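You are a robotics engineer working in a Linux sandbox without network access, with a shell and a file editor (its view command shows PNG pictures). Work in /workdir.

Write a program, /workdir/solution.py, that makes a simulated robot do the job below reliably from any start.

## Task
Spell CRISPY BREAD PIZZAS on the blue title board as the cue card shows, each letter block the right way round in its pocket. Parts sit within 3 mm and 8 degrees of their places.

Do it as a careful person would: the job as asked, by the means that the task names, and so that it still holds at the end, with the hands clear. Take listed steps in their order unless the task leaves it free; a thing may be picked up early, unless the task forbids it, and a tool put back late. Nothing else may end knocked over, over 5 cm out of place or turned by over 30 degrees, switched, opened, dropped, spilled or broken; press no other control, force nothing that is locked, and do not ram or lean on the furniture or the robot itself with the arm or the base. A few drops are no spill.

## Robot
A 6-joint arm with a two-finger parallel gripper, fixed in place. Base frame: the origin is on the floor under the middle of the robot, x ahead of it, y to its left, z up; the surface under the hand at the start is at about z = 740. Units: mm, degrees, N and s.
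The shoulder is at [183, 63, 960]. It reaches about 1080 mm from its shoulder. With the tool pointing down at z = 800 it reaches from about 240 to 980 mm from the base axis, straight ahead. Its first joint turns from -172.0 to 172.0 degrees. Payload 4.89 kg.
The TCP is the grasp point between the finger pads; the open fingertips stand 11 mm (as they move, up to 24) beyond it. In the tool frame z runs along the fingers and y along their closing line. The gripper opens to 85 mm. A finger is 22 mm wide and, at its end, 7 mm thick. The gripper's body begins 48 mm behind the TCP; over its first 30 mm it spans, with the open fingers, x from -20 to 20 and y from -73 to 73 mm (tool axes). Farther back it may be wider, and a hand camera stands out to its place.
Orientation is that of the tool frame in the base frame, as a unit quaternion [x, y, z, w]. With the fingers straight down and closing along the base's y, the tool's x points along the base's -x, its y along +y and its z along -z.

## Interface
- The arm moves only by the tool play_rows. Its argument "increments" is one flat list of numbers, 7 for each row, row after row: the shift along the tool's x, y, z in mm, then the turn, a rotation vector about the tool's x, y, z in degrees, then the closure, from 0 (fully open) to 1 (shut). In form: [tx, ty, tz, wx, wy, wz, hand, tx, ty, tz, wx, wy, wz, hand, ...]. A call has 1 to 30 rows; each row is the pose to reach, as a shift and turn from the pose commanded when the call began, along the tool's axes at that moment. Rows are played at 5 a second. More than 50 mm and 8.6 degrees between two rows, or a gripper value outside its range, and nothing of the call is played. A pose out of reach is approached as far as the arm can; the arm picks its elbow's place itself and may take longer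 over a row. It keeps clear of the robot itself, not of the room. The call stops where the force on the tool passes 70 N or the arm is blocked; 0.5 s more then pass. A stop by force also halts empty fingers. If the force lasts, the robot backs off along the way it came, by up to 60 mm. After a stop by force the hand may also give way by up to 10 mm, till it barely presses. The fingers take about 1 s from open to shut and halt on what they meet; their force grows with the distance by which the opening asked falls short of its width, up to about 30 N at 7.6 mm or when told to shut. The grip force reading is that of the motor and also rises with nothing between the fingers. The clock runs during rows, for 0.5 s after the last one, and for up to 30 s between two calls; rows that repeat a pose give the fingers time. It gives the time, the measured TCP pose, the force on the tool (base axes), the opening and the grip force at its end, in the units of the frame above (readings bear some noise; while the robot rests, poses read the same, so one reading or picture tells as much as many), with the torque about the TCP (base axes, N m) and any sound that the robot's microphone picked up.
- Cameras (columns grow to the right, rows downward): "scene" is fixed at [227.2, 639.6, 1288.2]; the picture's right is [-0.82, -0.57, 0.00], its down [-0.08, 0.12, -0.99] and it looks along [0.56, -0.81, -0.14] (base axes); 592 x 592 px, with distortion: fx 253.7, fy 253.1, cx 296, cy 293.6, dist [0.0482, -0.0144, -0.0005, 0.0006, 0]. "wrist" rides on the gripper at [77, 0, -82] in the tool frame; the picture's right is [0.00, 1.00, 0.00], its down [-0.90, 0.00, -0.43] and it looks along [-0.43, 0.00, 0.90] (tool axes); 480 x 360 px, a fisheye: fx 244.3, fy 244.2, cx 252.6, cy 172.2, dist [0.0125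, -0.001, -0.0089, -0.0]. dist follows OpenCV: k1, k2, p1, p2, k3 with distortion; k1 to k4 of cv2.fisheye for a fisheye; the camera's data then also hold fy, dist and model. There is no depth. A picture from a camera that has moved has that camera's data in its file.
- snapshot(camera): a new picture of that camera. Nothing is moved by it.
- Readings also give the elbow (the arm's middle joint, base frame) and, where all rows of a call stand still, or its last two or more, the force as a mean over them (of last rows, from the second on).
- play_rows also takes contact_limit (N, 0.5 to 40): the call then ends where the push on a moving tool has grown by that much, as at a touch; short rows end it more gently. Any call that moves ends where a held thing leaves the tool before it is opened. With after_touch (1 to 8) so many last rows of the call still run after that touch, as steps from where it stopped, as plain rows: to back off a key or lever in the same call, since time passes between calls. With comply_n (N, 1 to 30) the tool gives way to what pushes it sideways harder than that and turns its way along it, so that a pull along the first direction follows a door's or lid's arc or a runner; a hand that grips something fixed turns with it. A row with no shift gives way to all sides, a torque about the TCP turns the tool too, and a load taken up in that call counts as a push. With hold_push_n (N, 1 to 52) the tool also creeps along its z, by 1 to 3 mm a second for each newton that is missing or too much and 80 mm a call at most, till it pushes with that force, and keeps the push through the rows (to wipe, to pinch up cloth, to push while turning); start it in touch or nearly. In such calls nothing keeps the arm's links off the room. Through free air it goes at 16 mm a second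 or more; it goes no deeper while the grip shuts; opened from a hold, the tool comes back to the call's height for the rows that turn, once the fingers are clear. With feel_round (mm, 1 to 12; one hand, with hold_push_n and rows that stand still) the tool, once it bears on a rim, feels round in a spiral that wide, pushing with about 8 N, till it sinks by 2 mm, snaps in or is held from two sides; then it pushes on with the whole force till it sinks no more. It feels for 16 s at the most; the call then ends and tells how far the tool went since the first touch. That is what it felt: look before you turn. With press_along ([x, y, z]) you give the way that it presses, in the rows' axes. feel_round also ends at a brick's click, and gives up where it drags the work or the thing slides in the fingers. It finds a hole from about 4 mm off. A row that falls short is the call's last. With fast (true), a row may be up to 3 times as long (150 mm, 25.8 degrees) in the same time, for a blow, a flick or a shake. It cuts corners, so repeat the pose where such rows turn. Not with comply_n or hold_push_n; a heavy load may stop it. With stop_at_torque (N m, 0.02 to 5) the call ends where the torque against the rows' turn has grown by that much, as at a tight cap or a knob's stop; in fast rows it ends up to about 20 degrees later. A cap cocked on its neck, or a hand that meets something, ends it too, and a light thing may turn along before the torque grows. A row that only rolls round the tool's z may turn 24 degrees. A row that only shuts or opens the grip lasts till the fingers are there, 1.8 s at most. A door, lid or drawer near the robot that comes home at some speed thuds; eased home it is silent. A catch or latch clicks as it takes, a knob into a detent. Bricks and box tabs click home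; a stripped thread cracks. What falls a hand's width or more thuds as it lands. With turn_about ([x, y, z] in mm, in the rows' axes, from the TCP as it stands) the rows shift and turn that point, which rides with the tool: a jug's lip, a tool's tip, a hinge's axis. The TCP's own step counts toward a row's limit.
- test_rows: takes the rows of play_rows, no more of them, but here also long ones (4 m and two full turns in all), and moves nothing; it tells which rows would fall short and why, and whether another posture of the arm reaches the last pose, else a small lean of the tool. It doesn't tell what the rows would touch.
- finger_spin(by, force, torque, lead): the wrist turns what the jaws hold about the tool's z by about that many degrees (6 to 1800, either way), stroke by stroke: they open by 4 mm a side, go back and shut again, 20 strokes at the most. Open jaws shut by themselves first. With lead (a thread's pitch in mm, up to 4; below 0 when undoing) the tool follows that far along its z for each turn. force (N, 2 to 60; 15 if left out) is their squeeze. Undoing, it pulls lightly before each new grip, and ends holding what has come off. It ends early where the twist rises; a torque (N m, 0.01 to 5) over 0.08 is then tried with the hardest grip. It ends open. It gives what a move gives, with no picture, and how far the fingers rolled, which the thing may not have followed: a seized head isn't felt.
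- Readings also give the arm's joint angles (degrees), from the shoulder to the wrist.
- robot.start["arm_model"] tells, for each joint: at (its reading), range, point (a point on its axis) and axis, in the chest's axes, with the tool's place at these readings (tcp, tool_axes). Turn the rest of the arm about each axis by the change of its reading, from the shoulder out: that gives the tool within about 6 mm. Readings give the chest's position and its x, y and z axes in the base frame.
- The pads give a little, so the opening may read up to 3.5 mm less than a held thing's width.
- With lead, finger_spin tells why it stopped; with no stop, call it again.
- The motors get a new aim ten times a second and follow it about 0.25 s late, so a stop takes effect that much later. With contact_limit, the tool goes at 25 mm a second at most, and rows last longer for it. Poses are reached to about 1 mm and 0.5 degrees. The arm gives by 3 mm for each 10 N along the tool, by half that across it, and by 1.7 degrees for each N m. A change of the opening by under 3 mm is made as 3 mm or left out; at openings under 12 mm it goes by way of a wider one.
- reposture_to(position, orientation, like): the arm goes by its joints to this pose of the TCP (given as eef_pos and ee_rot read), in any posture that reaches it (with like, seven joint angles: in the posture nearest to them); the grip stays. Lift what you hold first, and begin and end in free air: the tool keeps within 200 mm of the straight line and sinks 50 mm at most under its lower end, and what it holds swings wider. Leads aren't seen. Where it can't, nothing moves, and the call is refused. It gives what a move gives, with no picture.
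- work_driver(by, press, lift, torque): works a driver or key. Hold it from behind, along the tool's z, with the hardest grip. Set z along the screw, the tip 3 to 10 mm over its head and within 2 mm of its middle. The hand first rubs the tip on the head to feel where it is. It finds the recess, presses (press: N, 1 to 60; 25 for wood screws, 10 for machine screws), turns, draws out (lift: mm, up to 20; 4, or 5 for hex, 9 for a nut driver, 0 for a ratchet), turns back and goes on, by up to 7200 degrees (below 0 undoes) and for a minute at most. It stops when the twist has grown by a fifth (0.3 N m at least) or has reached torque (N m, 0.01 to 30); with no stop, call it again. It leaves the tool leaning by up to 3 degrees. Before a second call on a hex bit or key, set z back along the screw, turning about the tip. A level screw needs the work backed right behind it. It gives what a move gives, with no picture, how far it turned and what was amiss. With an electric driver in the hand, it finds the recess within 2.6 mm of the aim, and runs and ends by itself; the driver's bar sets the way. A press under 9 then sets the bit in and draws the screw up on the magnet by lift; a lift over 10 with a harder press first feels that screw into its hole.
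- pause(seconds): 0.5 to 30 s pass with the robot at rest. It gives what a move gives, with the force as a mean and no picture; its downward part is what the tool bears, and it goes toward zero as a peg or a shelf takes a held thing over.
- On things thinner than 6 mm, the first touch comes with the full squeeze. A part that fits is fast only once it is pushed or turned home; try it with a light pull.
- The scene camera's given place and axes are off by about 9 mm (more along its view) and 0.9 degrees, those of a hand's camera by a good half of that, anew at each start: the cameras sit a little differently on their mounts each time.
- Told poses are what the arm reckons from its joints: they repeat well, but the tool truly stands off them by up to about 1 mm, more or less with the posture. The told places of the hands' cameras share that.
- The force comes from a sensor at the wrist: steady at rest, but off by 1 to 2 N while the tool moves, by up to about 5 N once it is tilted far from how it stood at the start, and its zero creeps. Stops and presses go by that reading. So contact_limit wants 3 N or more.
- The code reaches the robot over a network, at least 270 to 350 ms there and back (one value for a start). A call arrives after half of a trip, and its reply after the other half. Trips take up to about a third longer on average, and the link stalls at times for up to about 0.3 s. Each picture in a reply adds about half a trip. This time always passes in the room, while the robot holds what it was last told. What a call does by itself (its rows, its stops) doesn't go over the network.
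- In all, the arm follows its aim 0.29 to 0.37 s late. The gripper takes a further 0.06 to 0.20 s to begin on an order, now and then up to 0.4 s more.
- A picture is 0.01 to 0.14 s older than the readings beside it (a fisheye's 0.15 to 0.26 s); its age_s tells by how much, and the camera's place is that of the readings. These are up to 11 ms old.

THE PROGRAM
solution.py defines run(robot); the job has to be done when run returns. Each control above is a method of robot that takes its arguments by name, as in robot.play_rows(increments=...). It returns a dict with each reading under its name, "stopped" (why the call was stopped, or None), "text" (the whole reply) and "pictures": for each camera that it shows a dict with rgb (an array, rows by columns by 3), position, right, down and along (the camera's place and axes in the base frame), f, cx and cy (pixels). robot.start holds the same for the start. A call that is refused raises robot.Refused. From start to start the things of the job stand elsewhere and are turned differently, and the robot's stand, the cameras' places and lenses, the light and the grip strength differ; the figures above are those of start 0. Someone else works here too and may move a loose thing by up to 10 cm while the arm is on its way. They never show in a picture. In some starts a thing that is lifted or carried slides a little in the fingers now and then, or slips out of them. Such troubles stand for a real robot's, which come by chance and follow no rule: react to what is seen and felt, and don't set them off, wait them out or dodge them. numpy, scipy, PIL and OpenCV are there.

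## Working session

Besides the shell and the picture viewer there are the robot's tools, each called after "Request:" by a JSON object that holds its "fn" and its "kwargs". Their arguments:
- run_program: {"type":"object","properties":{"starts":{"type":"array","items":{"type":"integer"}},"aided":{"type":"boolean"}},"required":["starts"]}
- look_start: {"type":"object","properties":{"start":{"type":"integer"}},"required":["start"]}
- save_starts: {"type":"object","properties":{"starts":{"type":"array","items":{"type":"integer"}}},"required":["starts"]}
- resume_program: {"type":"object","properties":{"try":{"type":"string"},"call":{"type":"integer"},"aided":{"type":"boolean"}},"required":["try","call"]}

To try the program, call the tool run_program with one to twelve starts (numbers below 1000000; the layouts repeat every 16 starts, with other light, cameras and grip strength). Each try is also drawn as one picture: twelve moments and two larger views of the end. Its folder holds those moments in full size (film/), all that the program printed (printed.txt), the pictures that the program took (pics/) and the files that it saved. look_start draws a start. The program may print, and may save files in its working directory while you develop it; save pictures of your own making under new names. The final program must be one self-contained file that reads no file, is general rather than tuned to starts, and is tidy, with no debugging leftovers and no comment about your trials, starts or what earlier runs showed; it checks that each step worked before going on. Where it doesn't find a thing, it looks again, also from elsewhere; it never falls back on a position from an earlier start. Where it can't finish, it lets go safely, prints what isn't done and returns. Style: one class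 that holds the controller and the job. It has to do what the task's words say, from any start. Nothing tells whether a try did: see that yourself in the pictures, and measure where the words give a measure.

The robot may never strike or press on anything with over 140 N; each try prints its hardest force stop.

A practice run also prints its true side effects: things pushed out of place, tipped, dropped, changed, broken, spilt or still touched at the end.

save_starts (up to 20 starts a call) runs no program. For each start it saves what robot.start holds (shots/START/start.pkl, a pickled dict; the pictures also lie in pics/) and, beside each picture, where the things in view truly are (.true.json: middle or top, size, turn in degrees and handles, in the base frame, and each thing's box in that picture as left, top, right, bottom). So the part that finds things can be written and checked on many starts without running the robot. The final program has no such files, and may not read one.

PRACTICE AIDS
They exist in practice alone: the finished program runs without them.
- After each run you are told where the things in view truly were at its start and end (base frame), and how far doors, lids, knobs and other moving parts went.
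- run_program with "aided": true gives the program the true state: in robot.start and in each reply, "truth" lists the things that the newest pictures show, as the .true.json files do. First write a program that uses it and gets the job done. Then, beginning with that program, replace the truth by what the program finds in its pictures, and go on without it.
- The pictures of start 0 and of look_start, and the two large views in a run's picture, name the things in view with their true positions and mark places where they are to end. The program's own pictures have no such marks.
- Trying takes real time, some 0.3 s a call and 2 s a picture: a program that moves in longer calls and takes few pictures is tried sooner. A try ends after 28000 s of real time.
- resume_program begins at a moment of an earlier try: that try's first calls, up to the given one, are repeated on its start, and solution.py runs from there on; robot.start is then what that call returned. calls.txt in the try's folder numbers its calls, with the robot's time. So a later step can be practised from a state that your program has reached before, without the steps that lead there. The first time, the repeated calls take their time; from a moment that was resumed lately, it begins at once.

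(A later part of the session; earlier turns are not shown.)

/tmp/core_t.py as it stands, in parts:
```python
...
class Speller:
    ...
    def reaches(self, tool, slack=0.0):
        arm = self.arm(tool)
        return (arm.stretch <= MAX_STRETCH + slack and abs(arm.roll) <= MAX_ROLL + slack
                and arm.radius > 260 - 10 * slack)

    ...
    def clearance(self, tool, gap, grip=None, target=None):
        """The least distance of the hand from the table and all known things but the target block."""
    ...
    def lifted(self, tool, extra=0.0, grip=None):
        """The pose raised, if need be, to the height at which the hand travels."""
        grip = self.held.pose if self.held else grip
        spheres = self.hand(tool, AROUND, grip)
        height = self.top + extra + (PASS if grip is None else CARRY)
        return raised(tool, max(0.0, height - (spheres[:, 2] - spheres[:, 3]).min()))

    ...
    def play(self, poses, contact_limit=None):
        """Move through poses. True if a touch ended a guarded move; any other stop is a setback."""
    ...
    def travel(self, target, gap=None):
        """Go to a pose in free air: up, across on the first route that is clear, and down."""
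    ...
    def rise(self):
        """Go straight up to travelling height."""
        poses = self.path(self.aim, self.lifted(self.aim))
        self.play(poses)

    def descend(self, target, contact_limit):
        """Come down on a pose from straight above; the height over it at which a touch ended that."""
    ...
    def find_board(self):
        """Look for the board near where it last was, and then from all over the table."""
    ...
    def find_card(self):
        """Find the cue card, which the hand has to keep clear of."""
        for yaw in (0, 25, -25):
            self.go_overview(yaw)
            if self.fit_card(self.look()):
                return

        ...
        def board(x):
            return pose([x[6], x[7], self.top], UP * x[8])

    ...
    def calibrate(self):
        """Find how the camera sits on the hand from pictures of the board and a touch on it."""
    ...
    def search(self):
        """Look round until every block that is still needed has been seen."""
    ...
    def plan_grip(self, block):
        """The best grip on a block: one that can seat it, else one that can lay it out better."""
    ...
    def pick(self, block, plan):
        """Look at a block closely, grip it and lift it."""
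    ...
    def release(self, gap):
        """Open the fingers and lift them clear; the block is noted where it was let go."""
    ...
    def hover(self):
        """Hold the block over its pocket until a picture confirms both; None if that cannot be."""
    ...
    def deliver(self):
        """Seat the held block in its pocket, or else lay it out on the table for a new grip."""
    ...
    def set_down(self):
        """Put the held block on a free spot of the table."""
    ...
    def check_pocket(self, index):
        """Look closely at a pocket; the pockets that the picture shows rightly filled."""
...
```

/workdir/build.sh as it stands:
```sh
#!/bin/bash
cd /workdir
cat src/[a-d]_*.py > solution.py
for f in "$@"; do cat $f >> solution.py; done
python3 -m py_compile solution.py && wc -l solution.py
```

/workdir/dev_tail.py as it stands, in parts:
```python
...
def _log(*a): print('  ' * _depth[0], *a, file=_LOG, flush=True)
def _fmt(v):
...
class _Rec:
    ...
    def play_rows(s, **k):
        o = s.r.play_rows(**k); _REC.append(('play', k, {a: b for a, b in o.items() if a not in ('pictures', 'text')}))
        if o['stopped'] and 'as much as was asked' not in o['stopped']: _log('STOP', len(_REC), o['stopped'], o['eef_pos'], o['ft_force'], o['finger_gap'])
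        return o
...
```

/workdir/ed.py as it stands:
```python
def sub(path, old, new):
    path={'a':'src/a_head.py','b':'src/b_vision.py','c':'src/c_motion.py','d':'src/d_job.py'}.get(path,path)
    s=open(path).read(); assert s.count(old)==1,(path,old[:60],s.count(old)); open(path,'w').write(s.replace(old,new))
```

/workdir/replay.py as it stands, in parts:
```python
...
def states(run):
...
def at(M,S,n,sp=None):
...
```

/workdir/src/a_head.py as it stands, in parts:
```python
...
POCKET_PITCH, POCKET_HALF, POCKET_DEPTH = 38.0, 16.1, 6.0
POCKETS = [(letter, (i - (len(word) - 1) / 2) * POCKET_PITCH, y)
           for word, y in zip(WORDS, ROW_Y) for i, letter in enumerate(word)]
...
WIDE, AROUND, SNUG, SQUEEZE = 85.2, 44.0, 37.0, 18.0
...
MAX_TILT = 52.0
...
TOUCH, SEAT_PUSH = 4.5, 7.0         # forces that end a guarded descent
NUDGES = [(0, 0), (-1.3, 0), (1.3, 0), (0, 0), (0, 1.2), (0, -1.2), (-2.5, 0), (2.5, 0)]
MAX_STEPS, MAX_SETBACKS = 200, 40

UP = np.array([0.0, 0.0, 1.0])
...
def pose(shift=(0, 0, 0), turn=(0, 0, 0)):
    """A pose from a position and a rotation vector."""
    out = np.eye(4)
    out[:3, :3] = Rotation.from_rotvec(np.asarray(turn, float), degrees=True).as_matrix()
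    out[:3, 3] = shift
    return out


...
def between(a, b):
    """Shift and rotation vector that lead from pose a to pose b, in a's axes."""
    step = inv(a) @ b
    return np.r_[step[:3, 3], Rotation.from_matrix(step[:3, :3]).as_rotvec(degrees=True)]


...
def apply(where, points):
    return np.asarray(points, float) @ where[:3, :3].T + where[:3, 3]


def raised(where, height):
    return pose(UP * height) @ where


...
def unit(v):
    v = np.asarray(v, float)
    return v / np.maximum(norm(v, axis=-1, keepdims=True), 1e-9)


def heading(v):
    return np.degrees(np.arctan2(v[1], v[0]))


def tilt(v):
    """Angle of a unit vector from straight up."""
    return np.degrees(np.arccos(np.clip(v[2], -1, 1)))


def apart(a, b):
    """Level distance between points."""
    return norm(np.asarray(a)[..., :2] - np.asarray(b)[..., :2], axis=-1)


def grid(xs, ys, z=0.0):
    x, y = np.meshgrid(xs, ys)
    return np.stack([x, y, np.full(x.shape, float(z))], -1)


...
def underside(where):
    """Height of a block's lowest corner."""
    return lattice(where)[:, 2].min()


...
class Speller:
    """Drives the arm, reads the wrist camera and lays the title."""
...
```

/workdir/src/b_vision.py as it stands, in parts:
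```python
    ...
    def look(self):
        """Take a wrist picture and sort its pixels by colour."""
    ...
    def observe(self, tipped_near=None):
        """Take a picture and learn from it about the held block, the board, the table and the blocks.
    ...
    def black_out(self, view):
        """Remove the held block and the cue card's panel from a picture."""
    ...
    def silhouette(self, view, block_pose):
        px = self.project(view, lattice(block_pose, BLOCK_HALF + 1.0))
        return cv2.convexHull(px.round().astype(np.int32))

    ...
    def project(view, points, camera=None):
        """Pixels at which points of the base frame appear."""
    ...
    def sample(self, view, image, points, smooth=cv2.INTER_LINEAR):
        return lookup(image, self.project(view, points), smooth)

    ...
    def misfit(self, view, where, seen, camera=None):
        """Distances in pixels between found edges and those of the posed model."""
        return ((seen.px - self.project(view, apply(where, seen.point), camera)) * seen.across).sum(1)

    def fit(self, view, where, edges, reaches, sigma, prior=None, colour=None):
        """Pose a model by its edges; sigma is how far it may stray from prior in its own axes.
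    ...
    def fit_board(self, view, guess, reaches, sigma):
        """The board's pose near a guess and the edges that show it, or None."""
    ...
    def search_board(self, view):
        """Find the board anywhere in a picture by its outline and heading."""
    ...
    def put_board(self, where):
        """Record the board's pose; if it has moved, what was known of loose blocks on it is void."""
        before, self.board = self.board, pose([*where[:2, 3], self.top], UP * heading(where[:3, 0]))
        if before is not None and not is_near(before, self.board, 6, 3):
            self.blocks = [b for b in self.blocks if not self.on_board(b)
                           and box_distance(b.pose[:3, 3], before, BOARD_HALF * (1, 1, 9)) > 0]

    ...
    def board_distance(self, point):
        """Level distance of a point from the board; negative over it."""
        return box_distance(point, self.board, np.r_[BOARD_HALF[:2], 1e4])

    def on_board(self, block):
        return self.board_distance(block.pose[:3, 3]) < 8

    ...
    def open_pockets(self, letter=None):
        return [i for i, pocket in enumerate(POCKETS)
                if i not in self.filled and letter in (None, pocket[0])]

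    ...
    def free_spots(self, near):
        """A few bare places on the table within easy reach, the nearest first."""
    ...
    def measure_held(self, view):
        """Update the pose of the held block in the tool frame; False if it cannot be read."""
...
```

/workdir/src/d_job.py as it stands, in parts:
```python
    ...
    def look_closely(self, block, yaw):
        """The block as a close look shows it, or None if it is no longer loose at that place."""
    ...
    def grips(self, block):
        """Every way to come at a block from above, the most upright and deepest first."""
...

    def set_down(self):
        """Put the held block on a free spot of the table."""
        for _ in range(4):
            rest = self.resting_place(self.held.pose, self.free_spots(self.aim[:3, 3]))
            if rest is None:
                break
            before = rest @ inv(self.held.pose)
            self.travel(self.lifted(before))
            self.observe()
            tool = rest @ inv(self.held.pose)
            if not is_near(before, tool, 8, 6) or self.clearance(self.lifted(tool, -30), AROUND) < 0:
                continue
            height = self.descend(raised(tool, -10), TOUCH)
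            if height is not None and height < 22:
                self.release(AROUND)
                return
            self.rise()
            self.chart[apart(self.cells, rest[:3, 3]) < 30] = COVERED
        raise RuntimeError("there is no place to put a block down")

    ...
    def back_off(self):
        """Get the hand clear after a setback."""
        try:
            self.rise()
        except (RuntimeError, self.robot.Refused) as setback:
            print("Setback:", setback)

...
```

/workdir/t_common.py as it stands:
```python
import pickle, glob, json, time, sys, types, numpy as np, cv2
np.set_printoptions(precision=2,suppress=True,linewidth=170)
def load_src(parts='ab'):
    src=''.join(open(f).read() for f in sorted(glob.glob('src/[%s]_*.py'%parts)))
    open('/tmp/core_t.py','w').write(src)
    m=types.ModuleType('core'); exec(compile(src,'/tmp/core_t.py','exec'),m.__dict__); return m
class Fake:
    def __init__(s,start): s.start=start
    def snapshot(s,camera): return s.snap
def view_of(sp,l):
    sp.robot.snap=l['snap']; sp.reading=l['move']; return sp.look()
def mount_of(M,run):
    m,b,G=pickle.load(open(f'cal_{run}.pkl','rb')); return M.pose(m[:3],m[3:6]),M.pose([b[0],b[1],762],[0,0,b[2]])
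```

```bash
cd /workdir && cat > t14.py <<'EOF'
# per insertion attempt: board estimate vs calibration, held estimate vs grip, aim in the calibrated board frame, result
from t_common import *
import replay
M=load_src('abcd'); ALL={}
for run in sys.argv[1:]:
    S=replay.states(run); ns=sorted(S); cal=next(S[n]['state']['board'] for n in ns if S[n]['state']['wood'] is not None)
    cal=[S[n]['state']['board'] for n in ns if S[n]['state']['wood'] is None][-1]
    print(run, cal[:3,3], M.heading(cal[:3,0])); grip=None; rows=[]
    for n in ns[:-1]:
        st=S[n]['state']; nx=S[n+1]['state']
        if not st['held']: continue
        if not S[n-1]['state']['held']: grip=st['held'].pose
        P=S[n]['next']
        if not P or n>97: continue
        T=M.pose(P[0]['eef_pos']); T[:3,:3]=M.Rotation.from_quat(P[0]['ee_rot']).as_matrix()
        q=M.between(cal,T@grip)
        i=int(np.argmin([np.hypot(q[0]-x,q[1]-y) for _,x,y in M.POCKETS])); d=q[:2]-M.POCKETS[i][1:]
        if np.hypot(*d)>8 or q[2]>15: continue
        seat=M.pose([*M.POCKETS[i][1:],0]); db=M.between(cal@seat,nx['board']@seat)
        ok=not nx['held']; side=np.dot(T[:3,0],cal[:3,0])
        h=M.between(grip,nx['held'].pose)[:2] if nx['held'] else None
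        rows.append((n,i,side,d,db[:2],h,ok))
    ALL[run]=rows
    line=''
    for n,i,side,d,db,h,ok in rows:
        line+=' %s%.1f,%.1f'%('*' if ok else '',*d)
        if h is not None and line.count(',')==1: line='h%5.1f '%h[0]+line
        if ok: print('  %2d %s side%+.0f board %5.1f %5.1f | %s'%(i,M.POCKETS[i][0],side,*db,line)); line=''
EOF
python3 t14.py 008_start29 008_start22 008_start24 008_start27 008_start19
```

```text
008_start29 [ 666.01 -229.2   761.94] -84.7462366475957
   0 C side+1 board   0.4  -0.3 | h  0.2  -0.2,-0.4 *-0.4,0.0
   1 R side-1 board   0.2   0.0 |  *1.7,-1.3
   2 I side+1 board   0.3  -0.2 | h -0.6  0.4,-0.0 *0.1,-1.1
   3 S side+1 board   0.2  -0.1 | h  0.0  -0.4,-0.1 *-1.0,-0.8
   4 P side+1 board   0.0  -0.2 | h  0.4  0.1,0.1 *-0.3,-1.0
   5 Y side+1 board  -0.2  -0.2 | h  0.0  -0.2,-0.7 *-1.2,-0.5
   6 B side+1 board   0.4  -0.1 | h -0.2  0.2,-0.5 *-0.3,-0.8
   7 R side+1 board   0.3   0.1 | h  0.3  0.0,0.8 *-0.7,-0.2
   8 E side+1 board   0.4  -0.2 | h -0.1  -0.4,-0.3 *-0.7,-0.3
   9 A side+1 board   0.5   0.2 | h -0.7  0.8,0.4 *0.3,-0.0
  10 D side+1 board   0.1  -0.1 | h -0.8  0.6,-0.6 *-0.8,-0.1
  11 P side+1 board   0.3   0.0 | h -0.9  0.4,-0.5 *0.1,-0.5
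  12 I side+1 board  -0.3   0.2 | h -1.1  0.9,0.2 *-0.3,-1.0
  13 Z side+1 board   0.6   0.2 | h -1.5  1.2,-0.6 *0.5,-0.4
  14 Z side+1 board   0.5   0.5 | h  0.4  -0.3,0.1 *-0.6,-0.1
  15 A side+1 board   0.4   0.4 | h  0.1  0.2,-0.9 *-1.1,-0.0
  16 S side+1 board   0.1   0.2 | h -0.1  0.8,0.7 *-0.7,-0.2
008_start22 [769.06 -79.38 761.64] -95.92378507457997
   0 C side+1 board   0.1   0.0 | h -1.5  0.4,0.7 *0.4,0.2
   1 R side+1 board   0.2   0.1 | h  0.4  -1.1,0.0 *-1.3,0.9
   2 I side+1 board   0.1   0.0 | h -0.6  0.4,0.0 *-0.2,0.8
   3 S side+1 board   0.1   0.0 |  *0.2,0.3
   4 P side+1 board  -0.2   0.0 |  *-0.1,-0.0
   5 Y side+1 board  -0.3  -0.2 |  *0.2,0.2
   6 B side+1 board  -0.2   0.1 | h -0.7  -0.2,1.5 *-0.5,0.9
   7 R side+1 board  -0.2  -0.1 | h -0.8  0.1,0.2 *-0.1,0.3
   8 E side+1 board  -0.2   0.1 | h -1.1  0.3,1.4 *-0.1,0.4
   9 A side+1 board   0.0  -0.1 | h -0.0  -0.8,1.2 *-0.8,0.0
  10 D side+1 board  -0.4  -0.1 | h -1.0  -0.3,1.0 *0.1,0.2
  11 P side+1 board   0.2  -0.1 | h -0.3  -0.8,0.5 -0.8,0.5 2.0,1.0 -0.4,1.0 -0.1,1.9 -0.2,-0.4 *-1.7,0.8
  12 I side-1 board   1.6  -0.3 | h  1.4  0.6,1.4 *-0.6,0.7
  13 Z side-1 board  -0.0  -0.0 |  *-1.0,0.5
  14 Z side+1 board   0.1  -0.1 | h -1.2  0.4,1.0 *-0.0,0.3
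  15 A side+1 board  -0.2   0.0 | h -1.3  0.3,1.0 *0.2,0.7
  16 S side+1 board  -1.2   0.1 | h -0.3  -0.5,0.9 *-1.7,1.3
008_start24 [ 826.66 -116.66  762.35] -92.6988080452136
   0 C side+1 board   0.6  -0.1 | h  0.4  -0.4,0.2 *-1.2,-0.3
   1 R side+1 board   0.6  -0.2 |  *-0.1,0.3
   2 I side+1 board   0.3  -0.3 | h -0.6  0.2,-0.3 *0.1,-0.6
   3 S side+1 board   0.4  -0.4 |  *0.4,0.3
   4 P side+1 board   0.3  -0.4 | h -0.9  0.4,-0.5 *0.2,0.3
   5 Y side+1 board  -0.1  -0.4 |  *-0.1,-0.6
   6 B side+1 board   0.3  -0.0 |  *0.4,-0.1
   7 R side+1 board   0.6  -0.3 |  *-0.3,-0.5
   8 E side+1 board   0.0  -0.2 |  *-0.5,-0.2
   9 A side+1 board   0.4  -0.3 | h -0.5  0.4,0.3 *0.0,-0.2
  10 D side+1 board  -0.1  -0.4 |  *-0.4,-0.1
  11 P side+1 board   0.6   0.0 | h -0.4  -0.0,-0.6 -0.2,-0.5 2.6,-0.2 *0.1,0.7
  11 P side+1 board   0.5   0.2 |  *0.9,0.2
  12 I side+1 board   0.4  -0.0 | h  0.7  -0.2,0.2 *-0.8,0.0
  13 Z side-1 board   0.3   0.6 |  *-0.3,0.0
  14 Z side+1 board   0.5  -0.1 | h -0.2  -0.3,0.3 *-0.5,0.5
  15 A side+1 board   0.7   0.1 | h  0.1  -0.5,0.9 *-0.7,0.2
  16 S side+1 board  -0.2  -0.1 | h -0.7  0.6,0.3 -0.4,0.6 1.8,0.3 *0.5,0.5
008_start27 [ 804.01 -114.44  762.15] 3.70916469495
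   0 C side+1 board   0.3  -0.2 |  *0.1,-1.0
   1 R side-1 board   0.1  -0.2 |  *0.1,-1.1
   2 I side+1 board  -0.2  -0.1 |  *-2.3,-0.6
   3 S side+1 board   0.4  -0.5 | h -0.3  -0.5,-0.2 *-1.1,-0.1
   4 P side+1 board  -0.2  -0.2 | h  1.0  -0.6,-1.2 *-2.1,-0.4
   5 Y side+1 board  -0.6  -0.4 |  *-1.0,-0.6
   6 B side+1 board   0.0  -0.0 | h -0.1  -0.0,-0.7 *-0.9,-0.1
   7 R side+1 board  -0.1   0.1 | h -0.7  0.6,-1.1 *-0.5,-0.2
   8 E side+1 board  -0.0  -0.3 |  *-0.6,-0.8
   9 A side+1 board   0.0  -0.1 | h -0.5  0.6,-0.5 *-0.9,-0.5
  10 D side+1 board  -0.6  -0.0 |  *-0.6,-1.0
  11 P side+1 board  -0.0   0.0 | h  0.1  -0.6,-0.5 *-0.9,0.1
  12 I side-1 board   0.1   0.2 |  *-0.1,-0.0
  13 Z side+1 board  -0.4  -0.1 | h -0.1  -0.3,-0.2 *-0.8,-0.8
  14 Z side-1 board   0.5   0.5 |  *0.8,-0.6
  15 A side+1 board  -0.2   0.2 | h -0.0  0.1,-0.2 *-1.0,-0.2
  16 S side+1 board  -0.2   0.4 | h  0.4  -0.5,0.4 *-1.0,-0.3
008_start19 [686.68 -56.35 761.93] 175.94293210604525
   0 C side+1 board   0.0  -0.2 |  *0.1,-0.1
   1 R side+1 board   0.1  -0.1 |  *-0.9,-0.1
   2 I side+1 board   0.0  -0.2 |  *0.5,0.2
   3 S side+1 board   0.2  -0.2 |  *-0.3,0.3
   4 P side+1 board  -0.1  -0.4 |  *-0.3,-0.6
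   5 Y side+1 board  -0.1  -0.6 |  *0.2,-0.0
   6 B side+1 board   0.0  -0.3 |  *0.0,0.5
   7 R side+1 board   0.0  -0.3 |  *1.0,0.2
   8 E side+1 board   0.0  -0.2 |  *0.0,-0.4
   9 A side+1 board   0.5  -0.2 | h -1.1  0.6,0.1 *0.4,0.2
  10 D side+1 board  -0.2  -0.4 |  *0.3,-0.4
  11 P side+1 board  -0.1   0.3 | h -1.0  0.5,0.9 *0.2,0.5
  12 I side+1 board  -0.3   0.3 |  *0.2,0.6
  13 Z side+1 board   0.2  -0.1 |  *0.0,-0.0
  14 Z side+1 board  -0.0   0.2 |  *-0.3,-0.1
  15 A side+1 board   0.2   0.1 |  *-0.4,0.3
  16 S side+1 board  -0.6   0.0 |  *-1.2,0.4
```

```bash
cd /workdir && cat > t12.py <<'EOF'
from t_common import *
import replay
M=load_src('abcd'); sp=None; ims=[]
for a in sys.argv[1:]:
    run,n=a.split(':'); n=int(n); S=replay.states(run)
    cal=[S[k]['state']['board'] for k in sorted(S) if S[k]['state']['wood'] is None][-1]
    sp=replay.at(M,S,n,sp); v=sp.look()
    if sp.held: sp.measure_held(v)
    sp.black_out(v)
    colour=v.colour.copy()
    for where in [b.pose for b in sp.blocks]+[sp.seat(i) for i in sp.filled]: cv2.fillConvexPoly(colour,sp.silhouette(v,where),0)
    W,seen=sp.fit(v,sp.board,sp.board_edges,(3,2,1.5),(2,2,.7,.15,.15,1),colour=colour)
    print(a,seen.fits.sum(),len(seen.px),len(seen.sought),M.between(cal,sp.board)[:2],M.between(cal,W))
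    im=cv2.resize(np.clip(v.rgb[...,::-1],0,255).astype(np.uint8),None,fx=1.6,fy=1.6)
    for p,f in zip(seen.px,seen.fits): cv2.circle(im,tuple(np.int32(p*1.6)),2,(0,255,0) if f else (0,0,255),-1)
    ims.append(im)
cv2.imwrite('m.png',np.vstack([np.hstack(ims[:2]),np.hstack(ims[2:])]))
EOF
python3 t12.py 008_start24:86 008_start24:91 008_start22:57 008_start24:87; grep -o "pic [0-9]* call.*board P.*" runs/008_start24/log.txt | sed 's/call.*board//' | awk '$2>78 && $2<95' | tr '\n' ' '
```

```text
008_start24:86 55 56 56 [-0.18 -0.04] [-3.18 -0.1  -0.33 -0.09  0.1  -0.03]
008_start24:91 45 49 54 [-5.63 -0.02] [-5.83 -0.25 -0.38 -0.04  0.04 -0.01]
008_start22:57 76 99 99 [0.01 0.07] [ 0.04  0.28  0.12 -0.08  0.05  0.09]
008_start24:87 60 61 61 [-3.18 -0.1 ] [-4.7  -0.02 -0.23 -0.06  0.06 -0.05]
pic 79  P([ 826.7 -117.3  762.4] y-92.7 t0.0) pic 80  P([ 826.7 -117.4  762.4] y-92.7 t0.0) pic 82  P([ 826.7 -116.9  762.4] y-92.7 t0.0) pic 83  P([ 826.6 -116.1  762.4] y-92.7 t0.0) pic 84  P([ 826.5 -116.5  762.4] y-92.7 t0.0) pic 85  P([ 826.6 -116.5  762.4] y-92.7 t0.0) pic 86  P([ 826.7 -113.5  762.4] y-92.7 t0.0) pic 87  P([ 826.9 -112.   762.4] y-92.7 t0.0) pic 88  P([ 827.7 -112.2  762.4] y-92.7 t0.0) pic 89  P([ 827.  -111.2  762.4] y-92.7 t0.0) pic 90  P([ 826.9 -111.   762.4] y-92.7 t0.0) pic 91  P([ 826.7 -110.8  762.4] y-92.7 t0.0) pic 92  P([ 827.  -110.8  762.4] y-92.7 t0.0) pic 93  P([ 826.9 -110.6  762.4] y-92.7 t0.0) pic 94  P([ 827.  -110.7  762.4] y-92.7 t0.0) 
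```

View /workdir/m.png

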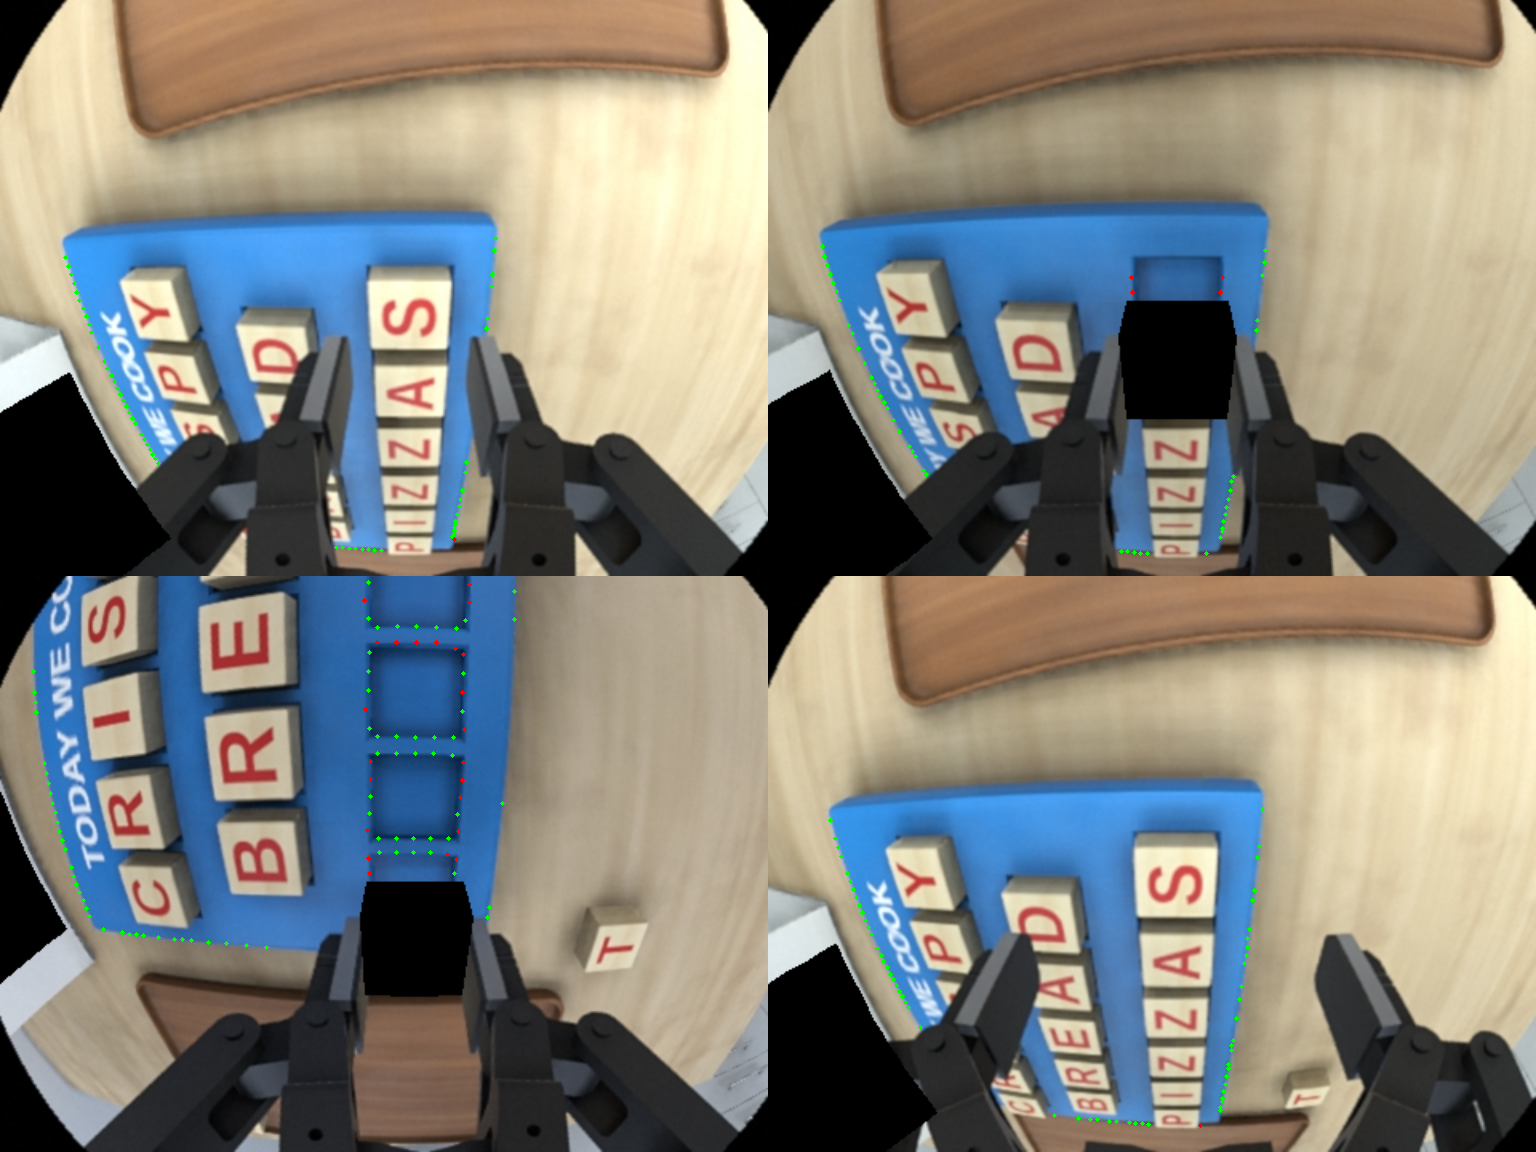

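```bash
cd /workdir && cat > t15.py <<'EOF'
from t_common import *
import replay
M=load_src('abcd'); sp=None; ims=[]
for run,place in (('008_start22',(855.8,128.1)),('008_start25',(813.7,6.3)),('008_start24',(871.9,70.5))):
    S=replay.states(run)
    n=next(n for n in sorted(S) if any(b.letter=='I' and M.apart(b.pose[:3,3],place)<10 for b in S[n]['state']['blocks']))-1
    sp=replay.at(M,S,n,sp); v=sp.observe()
    b=[b for b in v.loose if M.apart(b.pose[:3,3],place)<12][0]; print(run,n,b.letter,b.match,b.pose[:3,3],M.norm(b.pose[:3,3]-v.camera[:3,3]))
    c=sp.project(v,b.pose[:3,3]).astype(int); im=np.pad(np.clip(v.rgb[...,::-1],0,255).astype(np.uint8),((50,50),(50,50),(0,0)))[c[1]+10:c[1]+90,c[0]+10:c[0]+90]
    side=(np.arange(64)-31.5)*.5; face=sp.sample(v,v.rgb,M.apply(b.pose,M.grid(side,side,9)))[::-1,:,::-1]
    ims.append(np.vstack([cv2.resize(im,(400,400),interpolation=cv2.INTER_CUBIC),cv2.resize(np.uint8(np.clip(face,0,255)),(400,400))]))
cv2.imwrite('m.png',np.hstack(ims))
EOF
python3 t15.py
```

```text
008_start22 15 I 0.8982694146213457 [855.86 127.42 752.64] 249.67056483766498
008_start25 13 I 0.89697822323117 [813.68   6.3  752.48] 251.88806922436424
008_start24 23 I 0.8942139236150995 [871.81  69.85 753.35] 250.53150625327163
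```

View /workdir/m.png

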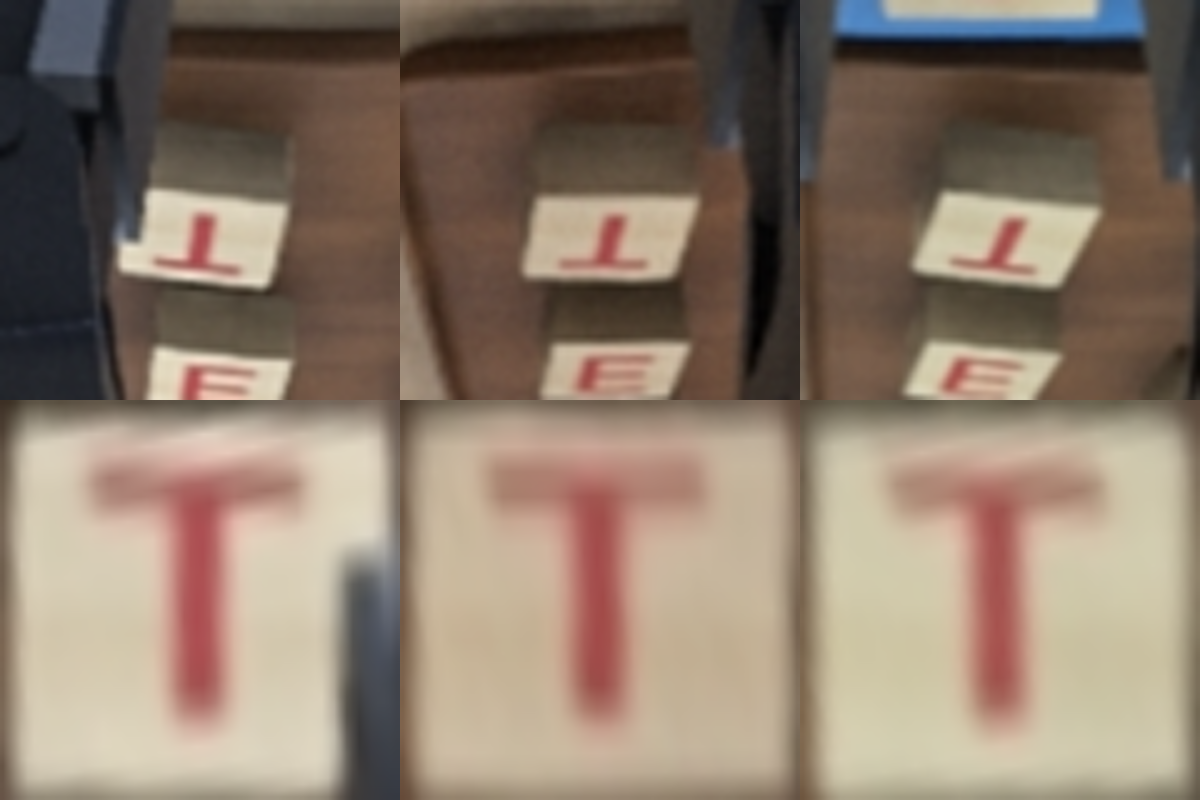

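```bash
cd /workdir && python3 - <<'EOF'
from ed import sub
sub('b','''        """Update the board's pose from a picture; False if the picture does not show the board."""
        fit = (self.fit_board(view, self.board, (3, 2, 1.5), (2, 2, 0.7, 0.15, 0.15, 1))
               or self.search_board(view))
        if fit is not None:
            self.put_board(fit[0])
        return fit is not None
''','''        """Follow the board if a picture shows that it has moved; False if it does not show the board."""
        fit = (self.fit_board(view, self.board, (3, 2, 1.5), (2, 2, 0.7, 0.15, 0.15, 1))
               or self.search_board(view))
        if fit is None:
            return False
        where, seen = fit
        if (np.abs(self.misfit(view, self.board, seen))[seen.fits] > 3.5).sum() > 3:
            self.put_board(where)
        return True
''')
sub('b','np.hypot(*error[:2]) < 2.6','np.hypot(*error[:2]) < 4.5')
sub('b','''            if np.dot(unit(eye - mark.place), normal) < 0.35:
                continue
''','''            facing = np.dot(unit(eye - mark.place), normal)
            if facing < max(0.35, 0.58 * norm(eye - mark.place) / view.focal[0]):
                continue
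''')
sub('d','''        if block is None:
            return
        plan = self.plan_grip(block)''','''        if block is None or not (self.is_stray(block) or self.open_pockets(block.letter)):
            return
        plan = self.plan_grip(block)''')
sub('d','''        strays = [b for b in self.blocks if b.letter is None or self.on_board(b)]
''','''        strays = [b for b in self.blocks if self.is_stray(b)]
''')
sub('d','''    def next_block(self):''','''    def is_stray(self, block):
        """Whether a block has to be moved whatever its letter: it hides it or lies on the board."""
        return block.letter is None or self.on_board(block)

    def next_block(self):''')
sub('d','''        for nudge in NUDGES:
            index, tool = self.hover()
            if index is None:
                break
            self.descend(pose(self.board[:3, :2] @ nudge) @ raised(tool, -2.5), SEAT_PUSH)
            if underside(self.tool() @ self.held.pose) < self.top - POCKET_DEPTH / 2:
                self.release(SNUG)
                if index not in self.observe(tipped_near=tool[:3, 3]).seated:
                    self.check_pocket(index)
                return
            self.rise()
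        self.set_down()
''','''        for nudge in NUDGES:
            index, tool = self.hover()
            if index is None:
                return self.set_down()
            self.descend(pose(self.board[:3, :2] @ nudge) @ raised(tool, -2.5), SEAT_PUSH)
            if not self.is_home():
                self.feel_round()
            if self.is_home():
                self.release(SNUG)
                if index not in self.observe(tipped_near=tool[:3, 3]).seated:
                    self.check_pocket(index)
                return
            self.rise()
            if not any(nudge):
                self.find_board()
        self.set_down()
        raise RuntimeError("a block would not go into its pocket")

    def is_home(self):
        """Whether the held block has sunk into its pocket."""
        return underside(self.tool() @ self.held.pose) < self.top - POCKET_DEPTH / 2
''')
sub('c','''    def set_gap(self, gap):''','''    def feel_round(self):
        """Let a block that bears on a pocket's rim feel its way in."""
        self.reading = self.robot.play_rows(
            increments=[0, 0, 0, 0, 0, 0, 1 - self.gap / WIDE] * 3, hold_push_n=SEAT_PUSH, feel_round=3,
            press_along=(-self.aim[2, :3]).tolist())
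        self.aim = self.tool()

    def set_gap(self, gap):''')
EOF
cat > dev_feel.py <<'EOF'


_f0 = Speller.feel_round
def _feel(self):
    a = self.tool(); t = self.reading['time_s']; _f0(self)
    _log('FEEL', between(a, self.tool()), 'dt %.1f' % (self.reading['time_s'] - t), self.reading['ft_force'], self.reading['stopped'])
    print(self.robot.text)
    self.play([self.aim]); _log('  still', between(a, self.tool()), self.reading['ft_force'])
Speller.feel_round = _feel
NUDGES[:] = [(0.5, 0.01)] * 3
def DEV(sp):
    sp.find_board(); sp.find_card(); sp.calibrate(); sp.search()
    for k, n in enumerate([(0.5, 0.01), (2, 0.01), (-3, 0.01), (0.01, 2), (2, -2), (3.5, 0.01)]):
        NUDGES[:] = [n] * 2
        sp.pick(*sp.next_block())
        if sp.held: sp.deliver()
EOF
python3 - <<'EOF'
from ed import sub
sub('dev_tail.py',"o = s.r.play_rows(**k); _REC","o = s.r.play_rows(**k); s.text = o['text']; _REC")
EOF
./build.sh dev_tail.py dev_feel.py
```

```text
1457 solution.py
```

Request:
{"fn": "run_program", "kwargs": {"starts": [29], "aided": true}}

```text
start 29: the program ran to its end; ended at 229 s after 103 calls; force stops 0; side effects: none; picture: runs/009_start29/film.png
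truly, at the start (base frame, mm): blue title board middle [665.0, -230.0, 751.0], turned -85.0 degrees; letter c block middle [652.0, 43.0, 753.0], turned -163.0 degrees; letter r block middle [701.0, -578.0, 753.0], turned -171.0 degrees; letter i block middle [710.0, 83.0, 753.0], turned -90.0 degrees; letter s block middle [692.0, -458.0, 753.0], turned -165.0 degrees; letter p block middle [637.0, -555.0, 753.0], turned -94.0 degrees; letter y block middle [816.0, -449.0, 753.0], turned -177.0 degrees; letter b block middle [595.0, 4.0, 753.0], turned -85.0 degrees; letter r block middle [587.0, 67.0, 753.0], turned -4.0 degrees; letter e block middle [775.0, 59.0, 753.0], turned 178.0 degrees; letter a block middle [756.0, -481.0, 753.0], turned -81.0 degrees; letter d block middle [660.0, -16.0, 753.0], turned -82.0 degrees; letter p block middle [645.0, 103.0, 753.0], turned -72.0 degrees; letter i block middle [825.0, -568.0, 753.0], turned -2.0 degrees; letter z block middle [632.0, -491.0, 753.0], turned -165.0 degrees; letter z block middle [718.0, 19.0, 753.0], turned 12.0 degrees
truly, at the end (base frame, mm): blue title board middle [663.0, -232.0, 751.0], turned -85.0 degrees; letter c block middle [695.0, -133.0, 765.0], turned -85.0 degrees; letter r block middle [701.0, -578.0, 753.0], turned -171.0 degrees; letter i block middle [701.0, -208.0, 765.0], turned -84.0 degrees; letter s block middle [705.0, -247.0, 765.0], turned -85.0 degrees; letter p block middle [708.0, -285.0, 765.0], turned -86.0 degrees; letter y block middle [711.0, -323.0, 765.0], turned -85.0 degrees; letter b block middle [595.0, 4.0, 753.0], turned -85.0 degrees; letter r block middle [698.0, -171.0, 765.0], turned -85.0 degrees; letter e block middle [775.0, 59.0, 753.0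], turned 178.0 degrees; letter a block middle [756.0, -481.0, 753.0], turned -81.0 degrees; letter d block middle [660.0, -16.0, 753.0], turned -82.0 degrees; letter p block middle [645.0, 103.0, 753.0], turned -72.0 degrees; letter z block middle [632.0, -491.0, 753.0], turned -165.0 degrees; letter z block middle [718.0, 19.0, 753.0], turned 12.0 degrees; letter a block middle [697.0, -518.0, 753.0], turned 172.0 degrees
108.7
eef_pos: [698.5, -171.9, 788.7]
ee_rot: [0.676, 0.737, 0.002, -0.004]
ft_force: [-0.7, -0.3, 0.6]
mean force: [-1.47, 0.13, 6.47]
ft_torque: [-0.04, -0.07, 0.0]
finger_gap: 30.0
grip_force: 29.5
joint angles: [-26.9, 37.7, 0.0, 94.9, 132.2, 89.6, 58.1]
elbow: [294.8, -111.1, 1296.0]
joints allow a turn about the tool's z of: [110.0, -230.0]
the tool went since the first touch: [-1.9, -1.5, -4.1]
chest position: [0.1, 0.1, 960.0]
chest axes: [[1.0, -0.0001, 0.0], [0.0001, 1.0, 0.0], [0.0, 0.0, 1.0]]
stopped in row 3: it sank and bears again, or is held from two sides; the commanded pose is now the measured one
time_s: 165.9
eef_pos: [706.1, -244.6, 788.0]
ee_rot: [0.737, -0.675, -0.006, 0.007]
ft_force: [-1.3, 0.1, 1.3]
mean force: [-1.29, 0.91, 6.52]
ft_torque: [-0.05, -0.03, 0.03]
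finger_gap: 30.0
grip_force: 30.2
joint angles: [-31.7, 41.0, 0.0, 88.4, 128.7, 90.6, -126.7]
elbow: [300.9, -141.1, 1280.8]
joints allow a turn about the tool's z of: [300.0, -40.0]
the tool went since the first touch: [-0.3, 0.9, -3.9]
chest position: [0.1, 0.1, 960.0]
chest axes: [[1.0, 0.0001, 0.0], [-0.0001, 1.0, 0.0], [0.0, 0.0, 1.0]]
stopped in row 3: it sank and bears again, or is held from two sides; the commanded pose is now the measured one
time_s: 197.0
eef_pos: [707.7, -282.7, 787.3]
ee_rot: [0.734, -0.679, -0.001, -0.004]
ft_force: [-0.8, 0.4, 1.2]
mean force: [0.7, 1.89, 6.5]
ft_torque: [-0.01, -0.12, 0.0]
finger_gap: 30.0
grip_force: 30.1
joint angles: [-34.7, 42.5, 0.0, 86.0, 128.5, 89.5, -129.1]
elbow: [300.1, -158.0, 1273.0]
joints allow a turn about the tool's z of: [300.0, -40.0]
the tool went since the first touch: [1.7, 2.6, -6.1]
chest position: [0.1, 0.1, 960.0]
chest axes: [[1.0, 0.0, 0.0], [0.0, 1.0, 0.0], [0.0, 0.0, 1.0]]
stopped in row 3: it sank and bears again, or is held from two sides; the commanded pose is now the measured one
time_s: 225.1
eef_pos: [711.0, -321.2, 788.1]
ee_rot: [0.74, -0.673, -0.001, -0.002]
ft_force: [0.1, -0.2, 1.1]
mean force: [-0.91, 0.86, 6.01]
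ft_torque: [0.01, -0.01, 0.01]
finger_gap: 30.0
grip_force: 30.2
joint angles: [-37.0, 44.5, 0.0, 81.9, 126.3, 89.8, -132.4]
elbow: [302.0, -174.0, 1263.1]
joints allow a turn about the tool's z of: [300.0, -40.0]
the tool went since the first touch: [-0.7, 3.6, -6.0]
chest position: [0.1, 0.1, 960.0]
chest axes: [[1.0, 0.0, 0.0], [0.0, 1.0, 0.0], [0.0, 0.0, 1.0]]
stopped in row 3: it sank and bears again, or is held from two sides; the commanded pose is now the measured one
```

```bash
cd /workdir && grep -v "plan_grip\|look_closely" runs/009_start29/log.txt | sed -n '14,100p' | cut -c1-220
```

```text
 > pick (C:P([653.3  43.3 753. ] y-162.6 t0.0), grip(side 180 pitch 0 gap 44 z 23.0 room 10.1))
   observe -> view(board=False held=False seated=[] loose=BRDCPIE) pic 12 call 28
   descend -> None err [ 0.   0.2 -0.3] F [-0.3, -0.2, 0.6]
 > deliver ()
   observe -> view(board=True held=True seated=[] loose=) pic 13 call 33 held C [-0.3  0.8  0.3  0.  -0.  -0.1] board P([ 666.  -229.2  762. ] y-84.9 t0.0)
   descend -> 6.7 err [-0.2  0.6  6.7] F [-0.5, 1.2, 0.2]
   STOP 35 stopped in row 3: it sank and bears again, or is held from two sides; the commanded pose is now the measured one [695.2, -130.4, 787.5] [-0.2, 0.2, 0.3] 30.0
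   FEEL [-1.   1.1  4.4  0.5 -0.3  0.2] dt 9.5 [-0.2, 0.2, 0.3] stopped in row 3: it sank and bears again, or is held from two sides; the commanded pose is now the measured one
     still [-1.4  0.8  4.3  0.6 -0.4  0.2] [-0.1, 0.3, 0.4]
   release -> C:P([ 696.5 -129.5  764.9] y-84.9 t0.7) 
   observe -> view(board=True held=False seated=[0] loose=D) pic 14 call 39 board P([ 666.  -229.2  762. ] y-84.9 t0.0)
 > pick (R:P([587.2  68.2 753. ] y-4.3 t0.0), grip(side 0 pitch 0 gap 44 z 23.0 room 10.1))
   observe -> view(board=False held=False seated=[] loose=RBI) pic 15 call 41
   descend -> None err [-0.  -0.2  0.4] F [-0.5, 0.2, 0.6]
 > deliver ()
   observe -> view(board=True held=True seated=[0] loose=) pic 16 call 46 held R [ 0.3  0.8 -0.6 -0.   0.  -0.5] board P([ 666.  -229.2  762. ] y-84.9 t0.0)
   descend -> 6.7 err [0.2 0.3 6.7] F [-0.2, -0.7, 0.0]
   STOP 48 stopped in row 3: it sank and bears again, or is held from two sides; the commanded pose is now the measured one [698.5, -171.9, 788.7] [-0.7, -0.3, 0.6] 30.0
   FEEL [-1.3 -1.9  4.1  0.1  0.7  0.7] dt 8.3 [-0.7, -0.3, 0.6] stopped in row 3: it sank and bears again, or is held from two sides; the commanded pose is now the measured one
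     still [-1.1 -1.8  4.1 -0.   0.8  0.7] [-0.4, -0.3, -0.2]
   release -> R:P([ 699.4 -171.6  765.1] y-85.5 t0.6) 
   observe -> view(board=True held=False seated=[0, 1] loose=) pic 17 call 52 board P([ 663.9 -231.   762. ] y-84.8 t0.0)
 > pick (I:P([712.9  82.2 753. ] y-90.5 t0.0), grip(side 180 pitch 0 gap 44 z 23.0 room 10.1))
   observe -> view(board=False held=False seated=[] loose=DTBZEIP) pic 18 call 55
   descend -> None err [ 0.6  0.2 -0. ] F [-0.3, 0.0, 0.4]
 > deliver ()
   observe -> view(board=True held=True seated=[] loose=) pic 19 call 60 held I [-0.6  0.7  0.1  0.  -0.  -0.6] board P([ 663.9 -231.   762. ] y-84.8 t0.0)
   descend -> None err [ 0.8 -0.6  2.6] F [-0.9, -1.4, 4.3]
   release -> I:P([ 702.5 -206.2  765.1] y-84.7 t0.3) 
   observe -> view(board=True held=False seated=[1, 2] loose=) pic 20 call 64 board P([ 663.9 -231.   762. ] y-84.8 t0.0)
 > pick (S:P([ 693.  -457.4  753. ] y-165.2 t0.0), grip(side 180 pitch 0 gap 44 z 23.0 room 10.1))
   observe -> view(board=False held=False seated=[] loose=PZRASSY) pic 21 call 66
   descend -> None err [ 0.4  0.5 -0.3] F [-0.2, -0.1, 0.0]
 > deliver ()
   observe -> view(board=True held=True seated=[] loose=) pic 22 call 71 held S [ 0.7  0.6  0.1  0.  -0.   0.1] board P([ 663.9 -231.   762. ] y-84.8 t0.0)
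   descend -> 6.4 err [-0.3 -0.1  6.4] F [-0.3, 0.1, -0.1]
   STOP 73 stopped in row 3: it sank and bears again, or is held from two sides; the commanded pose is now the measured one [706.1, -244.6, 788.0] [-1.3, 0.1, 1.3] 30.0
   FEEL [-1.   0.3  3.8 -1.1 -0.2  0.2] dt 9.1 [-1.3, 0.1, 1.3] stopped in row 3: it sank and bears again, or is held from two sides; the commanded pose is now the measured one
     still [-0.9  0.3  3.7 -1.1 -0.2  0.3] [-0.3, 0.1, -0.1]
   release -> S:P([ 706.3 -245.4  765.2] y-84.9 t1.1) 
   observe -> view(board=True held=False seated=[2, 3] loose=) pic 23 call 77 board P([ 663.9 -231.   762. ] y-84.8 t0.0)
 > pick (P:P([ 637.6 -554.9  753. ] y-93.7 t0.0), grip(side 180 pitch 0 gap 44 z 23.0 room 10.1))
   observe -> view(board=False held=False seated=[] loose=RPSZ) pic 24 call 79
   descend -> None err [-0.   0.5 -0.7] F [-0.1, -0.2, 0.1]
 > deliver ()
   observe -> view(board=True held=True seated=[] loose=) pic 25 call 84 held P [ 0.8  0.6  0.7  0.  -0.  -0.5] board P([ 663.9 -231.   762. ] y-84.8 t0.0)
   descend -> 8.4 err [-0.6  0.1  8.4] F [0.4, 0.0, 0.2]
   STOP 86 stopped in row 3: it sank and bears again, or is held from two sides; the commanded pose is now the measured one [707.7, -282.7, 787.3] [-0.8, 0.4, 1.2] 30.0
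   FEEL [-2.5 -2.2  5.9  0.3 -0.6  1.5] dt 8.5 [-0.8, 0.4, 1.2] stopped in row 3: it sank and bears again, or is held from two sides; the commanded pose is now the measured one
     still [-2.3 -2.2  5.9  0.3 -0.6  1.5] [-0.6, -0.1, 0.1]
   release -> P:P([ 708.6 -283.5  765. ] y-86.0 t0.5) 
   observe -> view(board=True held=False seated=[3, 4] loose=) pic 26 call 90 board P([ 663.9 -231.   762. ] y-84.8 t0.0)
 > pick (Y:P([ 818.8 -448.6  753. ] y-177.5 t0.0), grip(side 180 pitch 0 gap 44 z 23.0 room 10.1))
   observe -> view(board=False held=False seated=[] loose=ASYOI) pic 27 call 92
   descend -> None err [ 0.9 -0.   0.2] F [-0.1, -0.3, 0.3]
 > deliver ()
   observe -> view(board=True held=True seated=[] loose=) pic 28 call 97 held Y [ 0.8  0.8 -0.3 -0.  -0.  -0.2] board P([ 663.9 -231.   762. ] y-84.8 t0.0)
   descend -> 8.4 err [-0.3 -0.   8.4] F [-0.1, -0.1, 0.4]
   STOP 99 stopped in row 3: it sank and bears again, or is held from two sides; the commanded pose is now the measured one [711.0, -321.2, 788.1] [0.1, -0.2, 1.1] 30.0
   FEEL [-3.6  0.2  6.1 -0.1 -0.4  0.2] dt 5.2 [0.1, -0.2, 1.1] stopped in row 3: it sank and bears again, or is held from two sides; the commanded pose is now the measured one
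     still [-3.5  0.1  6.  -0.1 -0.4  0.2] [0.0, -0.2, 0.1]
   release -> Y:P([ 712.  -321.8  764.9] y-84.8 t0.3) 
   observe -> view(board=True held=False seated=[4, 5] loose=) pic 29 call 103 board P([ 663.9 -231.   762. ] y-84.8 t0.0)
 cpu 5 sim 228.8 calls 103 pics 29
```

```bash
cd /workdir && python3 - <<'EOF'
from ed import sub
s=open('src/d_job.py').read()
i=s.index('        for nudge in NUDGES:'); j=s.index('    def set_down(self):')
s=s[:i]+'''        for _ in range(3):
            index, tool = self.hover()
            if index is None:
                return self.set_down()
            if self.insert(tool):
                self.release(SNUG)
                if index not in self.observe(tipped_near=tool[:3, 3]).seated:
                    self.check_pocket(index)
                return
            self.rise()
            self.find_board()
        self.set_down()
        raise RuntimeError("a block would not go into its pocket")

    def insert(self, tool):
        """Lower the held block into a pocket, feeling for it if it meets the rim; True if it sank in."""
        def depth():
            return self.top - underside(self.tool() @ self.held.pose)

        self.descend(raised(tool @ pose([-SLANT_BIAS, 0, 0]), -2.5), SEAT_PUSH)
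        if -3 < depth() < POCKET_DEPTH - 2:
            self.feel_round()
        return depth() > POCKET_DEPTH / 2

'''+s[j:]
open('src/d_job.py','w').write(s)
sub('a','NUDGES = [(0, 0), (-1.3, 0), (1.3, 0), (0, 0), (0, 1.2), (0, -1.2), (-2.5, 0), (2.5, 0)]\n',
 'SLANT_BIAS = 0.8                    # a held block, seen aslant, looks this much farther off than it is\n')
sub('a','MAX_STEPS, MAX_SETBACKS = 200, 40','MAX_STEPS, MAX_SETBACKS = 120, 24')
EOF
cat >> dev_tail.py <<'EOF'
_f0 = Speller.feel_round
def _feel(self):
    a = self.tool(); _f0(self); _log('FEEL', between(a, self.tool())[:3], str(self.reading['stopped'])[17:40])
Speller.feel_round = _feel
EOF
sed -i "s/and 'as much as was asked' not in o\['stopped'\]/and 'as much as was asked' not in o['stopped'] and 'it sank' not in o['stopped']/" dev_tail.py
cat > dev_flip.py <<'EOF'


def flip(sp, block, axis, spot):
    """Turn a block by 90 degrees about one of its own axes and leave it at a spot."""
    for o in sp.grips(block):
        if o.gap != AROUND or abs(o.grip[1, :3] @ axis) < .9 or not sp.reaches(o.tool) or sp.clearance(o.tool, o.gap, target=block) < 1: continue
        lying = block.pose.copy(); lying[:3, 3] = 0; lying = lying @ pose(turn=np.array(axis) * 90)
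        for yaw in (25, 70, -40, 130, -110, 200):
            rest = pose([*spot[:2], sp.table - underside(lying)], UP * yaw) @ lying; tool = rest @ inv(o.grip)
            if tilt(-tool[:3, 2]) <= MAX_TILT and sp.reaches(tool, -6) and sp.clearance(tool, AROUND, target=SimpleNamespace(pose=rest)) > 1:
                sp.travel(sp.lifted(o.tool), AROUND); sp.descend(o.tool, TOUCH); sp.set_gap(SQUEEZE)
                sp.blocks = [b for b in sp.blocks if b is not block]
                sp.held = SimpleNamespace(letter=block.letter, pose=o.grip); sp.rise()
                sp.descend(raised(tool, -6), TOUCH); return sp.release(AROUND)
    raise RuntimeError('no flip')
def DEV(sp):
    sp.find_board(); sp.find_card(); sp.calibrate(); sp.search()
    jobs = {0: [('R', [(0, 1, 0)]), ('Z', [(0, 1, 0), (0, 1, 0)])], 1: [('B', [(1, 0, 0)]), ('P', [(1, 0, 0), (1, 0, 0)])]}[int(sp.board[0, 3] > 700)]
    for letter, axes in jobs:
        b = min((b for b in sp.blocks if b.letter == letter), key=lambda b: b.pose[0, 3])
        b = sp.look_closely(b, 0); spot = sp.free_spots(b.pose[:3, 3])[0]
        for a in axes: b = flip(sp, b, a, spot)
        _log('SPOILED', _fmt(b))
        sp.blocks = [k for k in sp.blocks if k is not b]; sp.lost = b.pose[:3, 3] + [12, -20, 60]
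        sp.search()
        for _ in range(10):
            if sp.held: sp.deliver(); continue
            mine = [k for k in sp.blocks if sp.board_distance(k.pose[:3, 3]) < 400 and (k.letter is None or (k.letter == letter and abs(underside(k.pose) - sp.table) < 2.5 or tilt(k.pose[:3, 2]) > 20))]
            _log('MINE', _fmt(mine), sp.filled)
            if not mine: break
            try: sp.pick(mine[0], sp.plan_grip(mine[0]))
            except RuntimeError as e: sp.back_off()
EOF
./build.sh dev_tail.py dev_flip.py
```

```text
1479 solution.py
```

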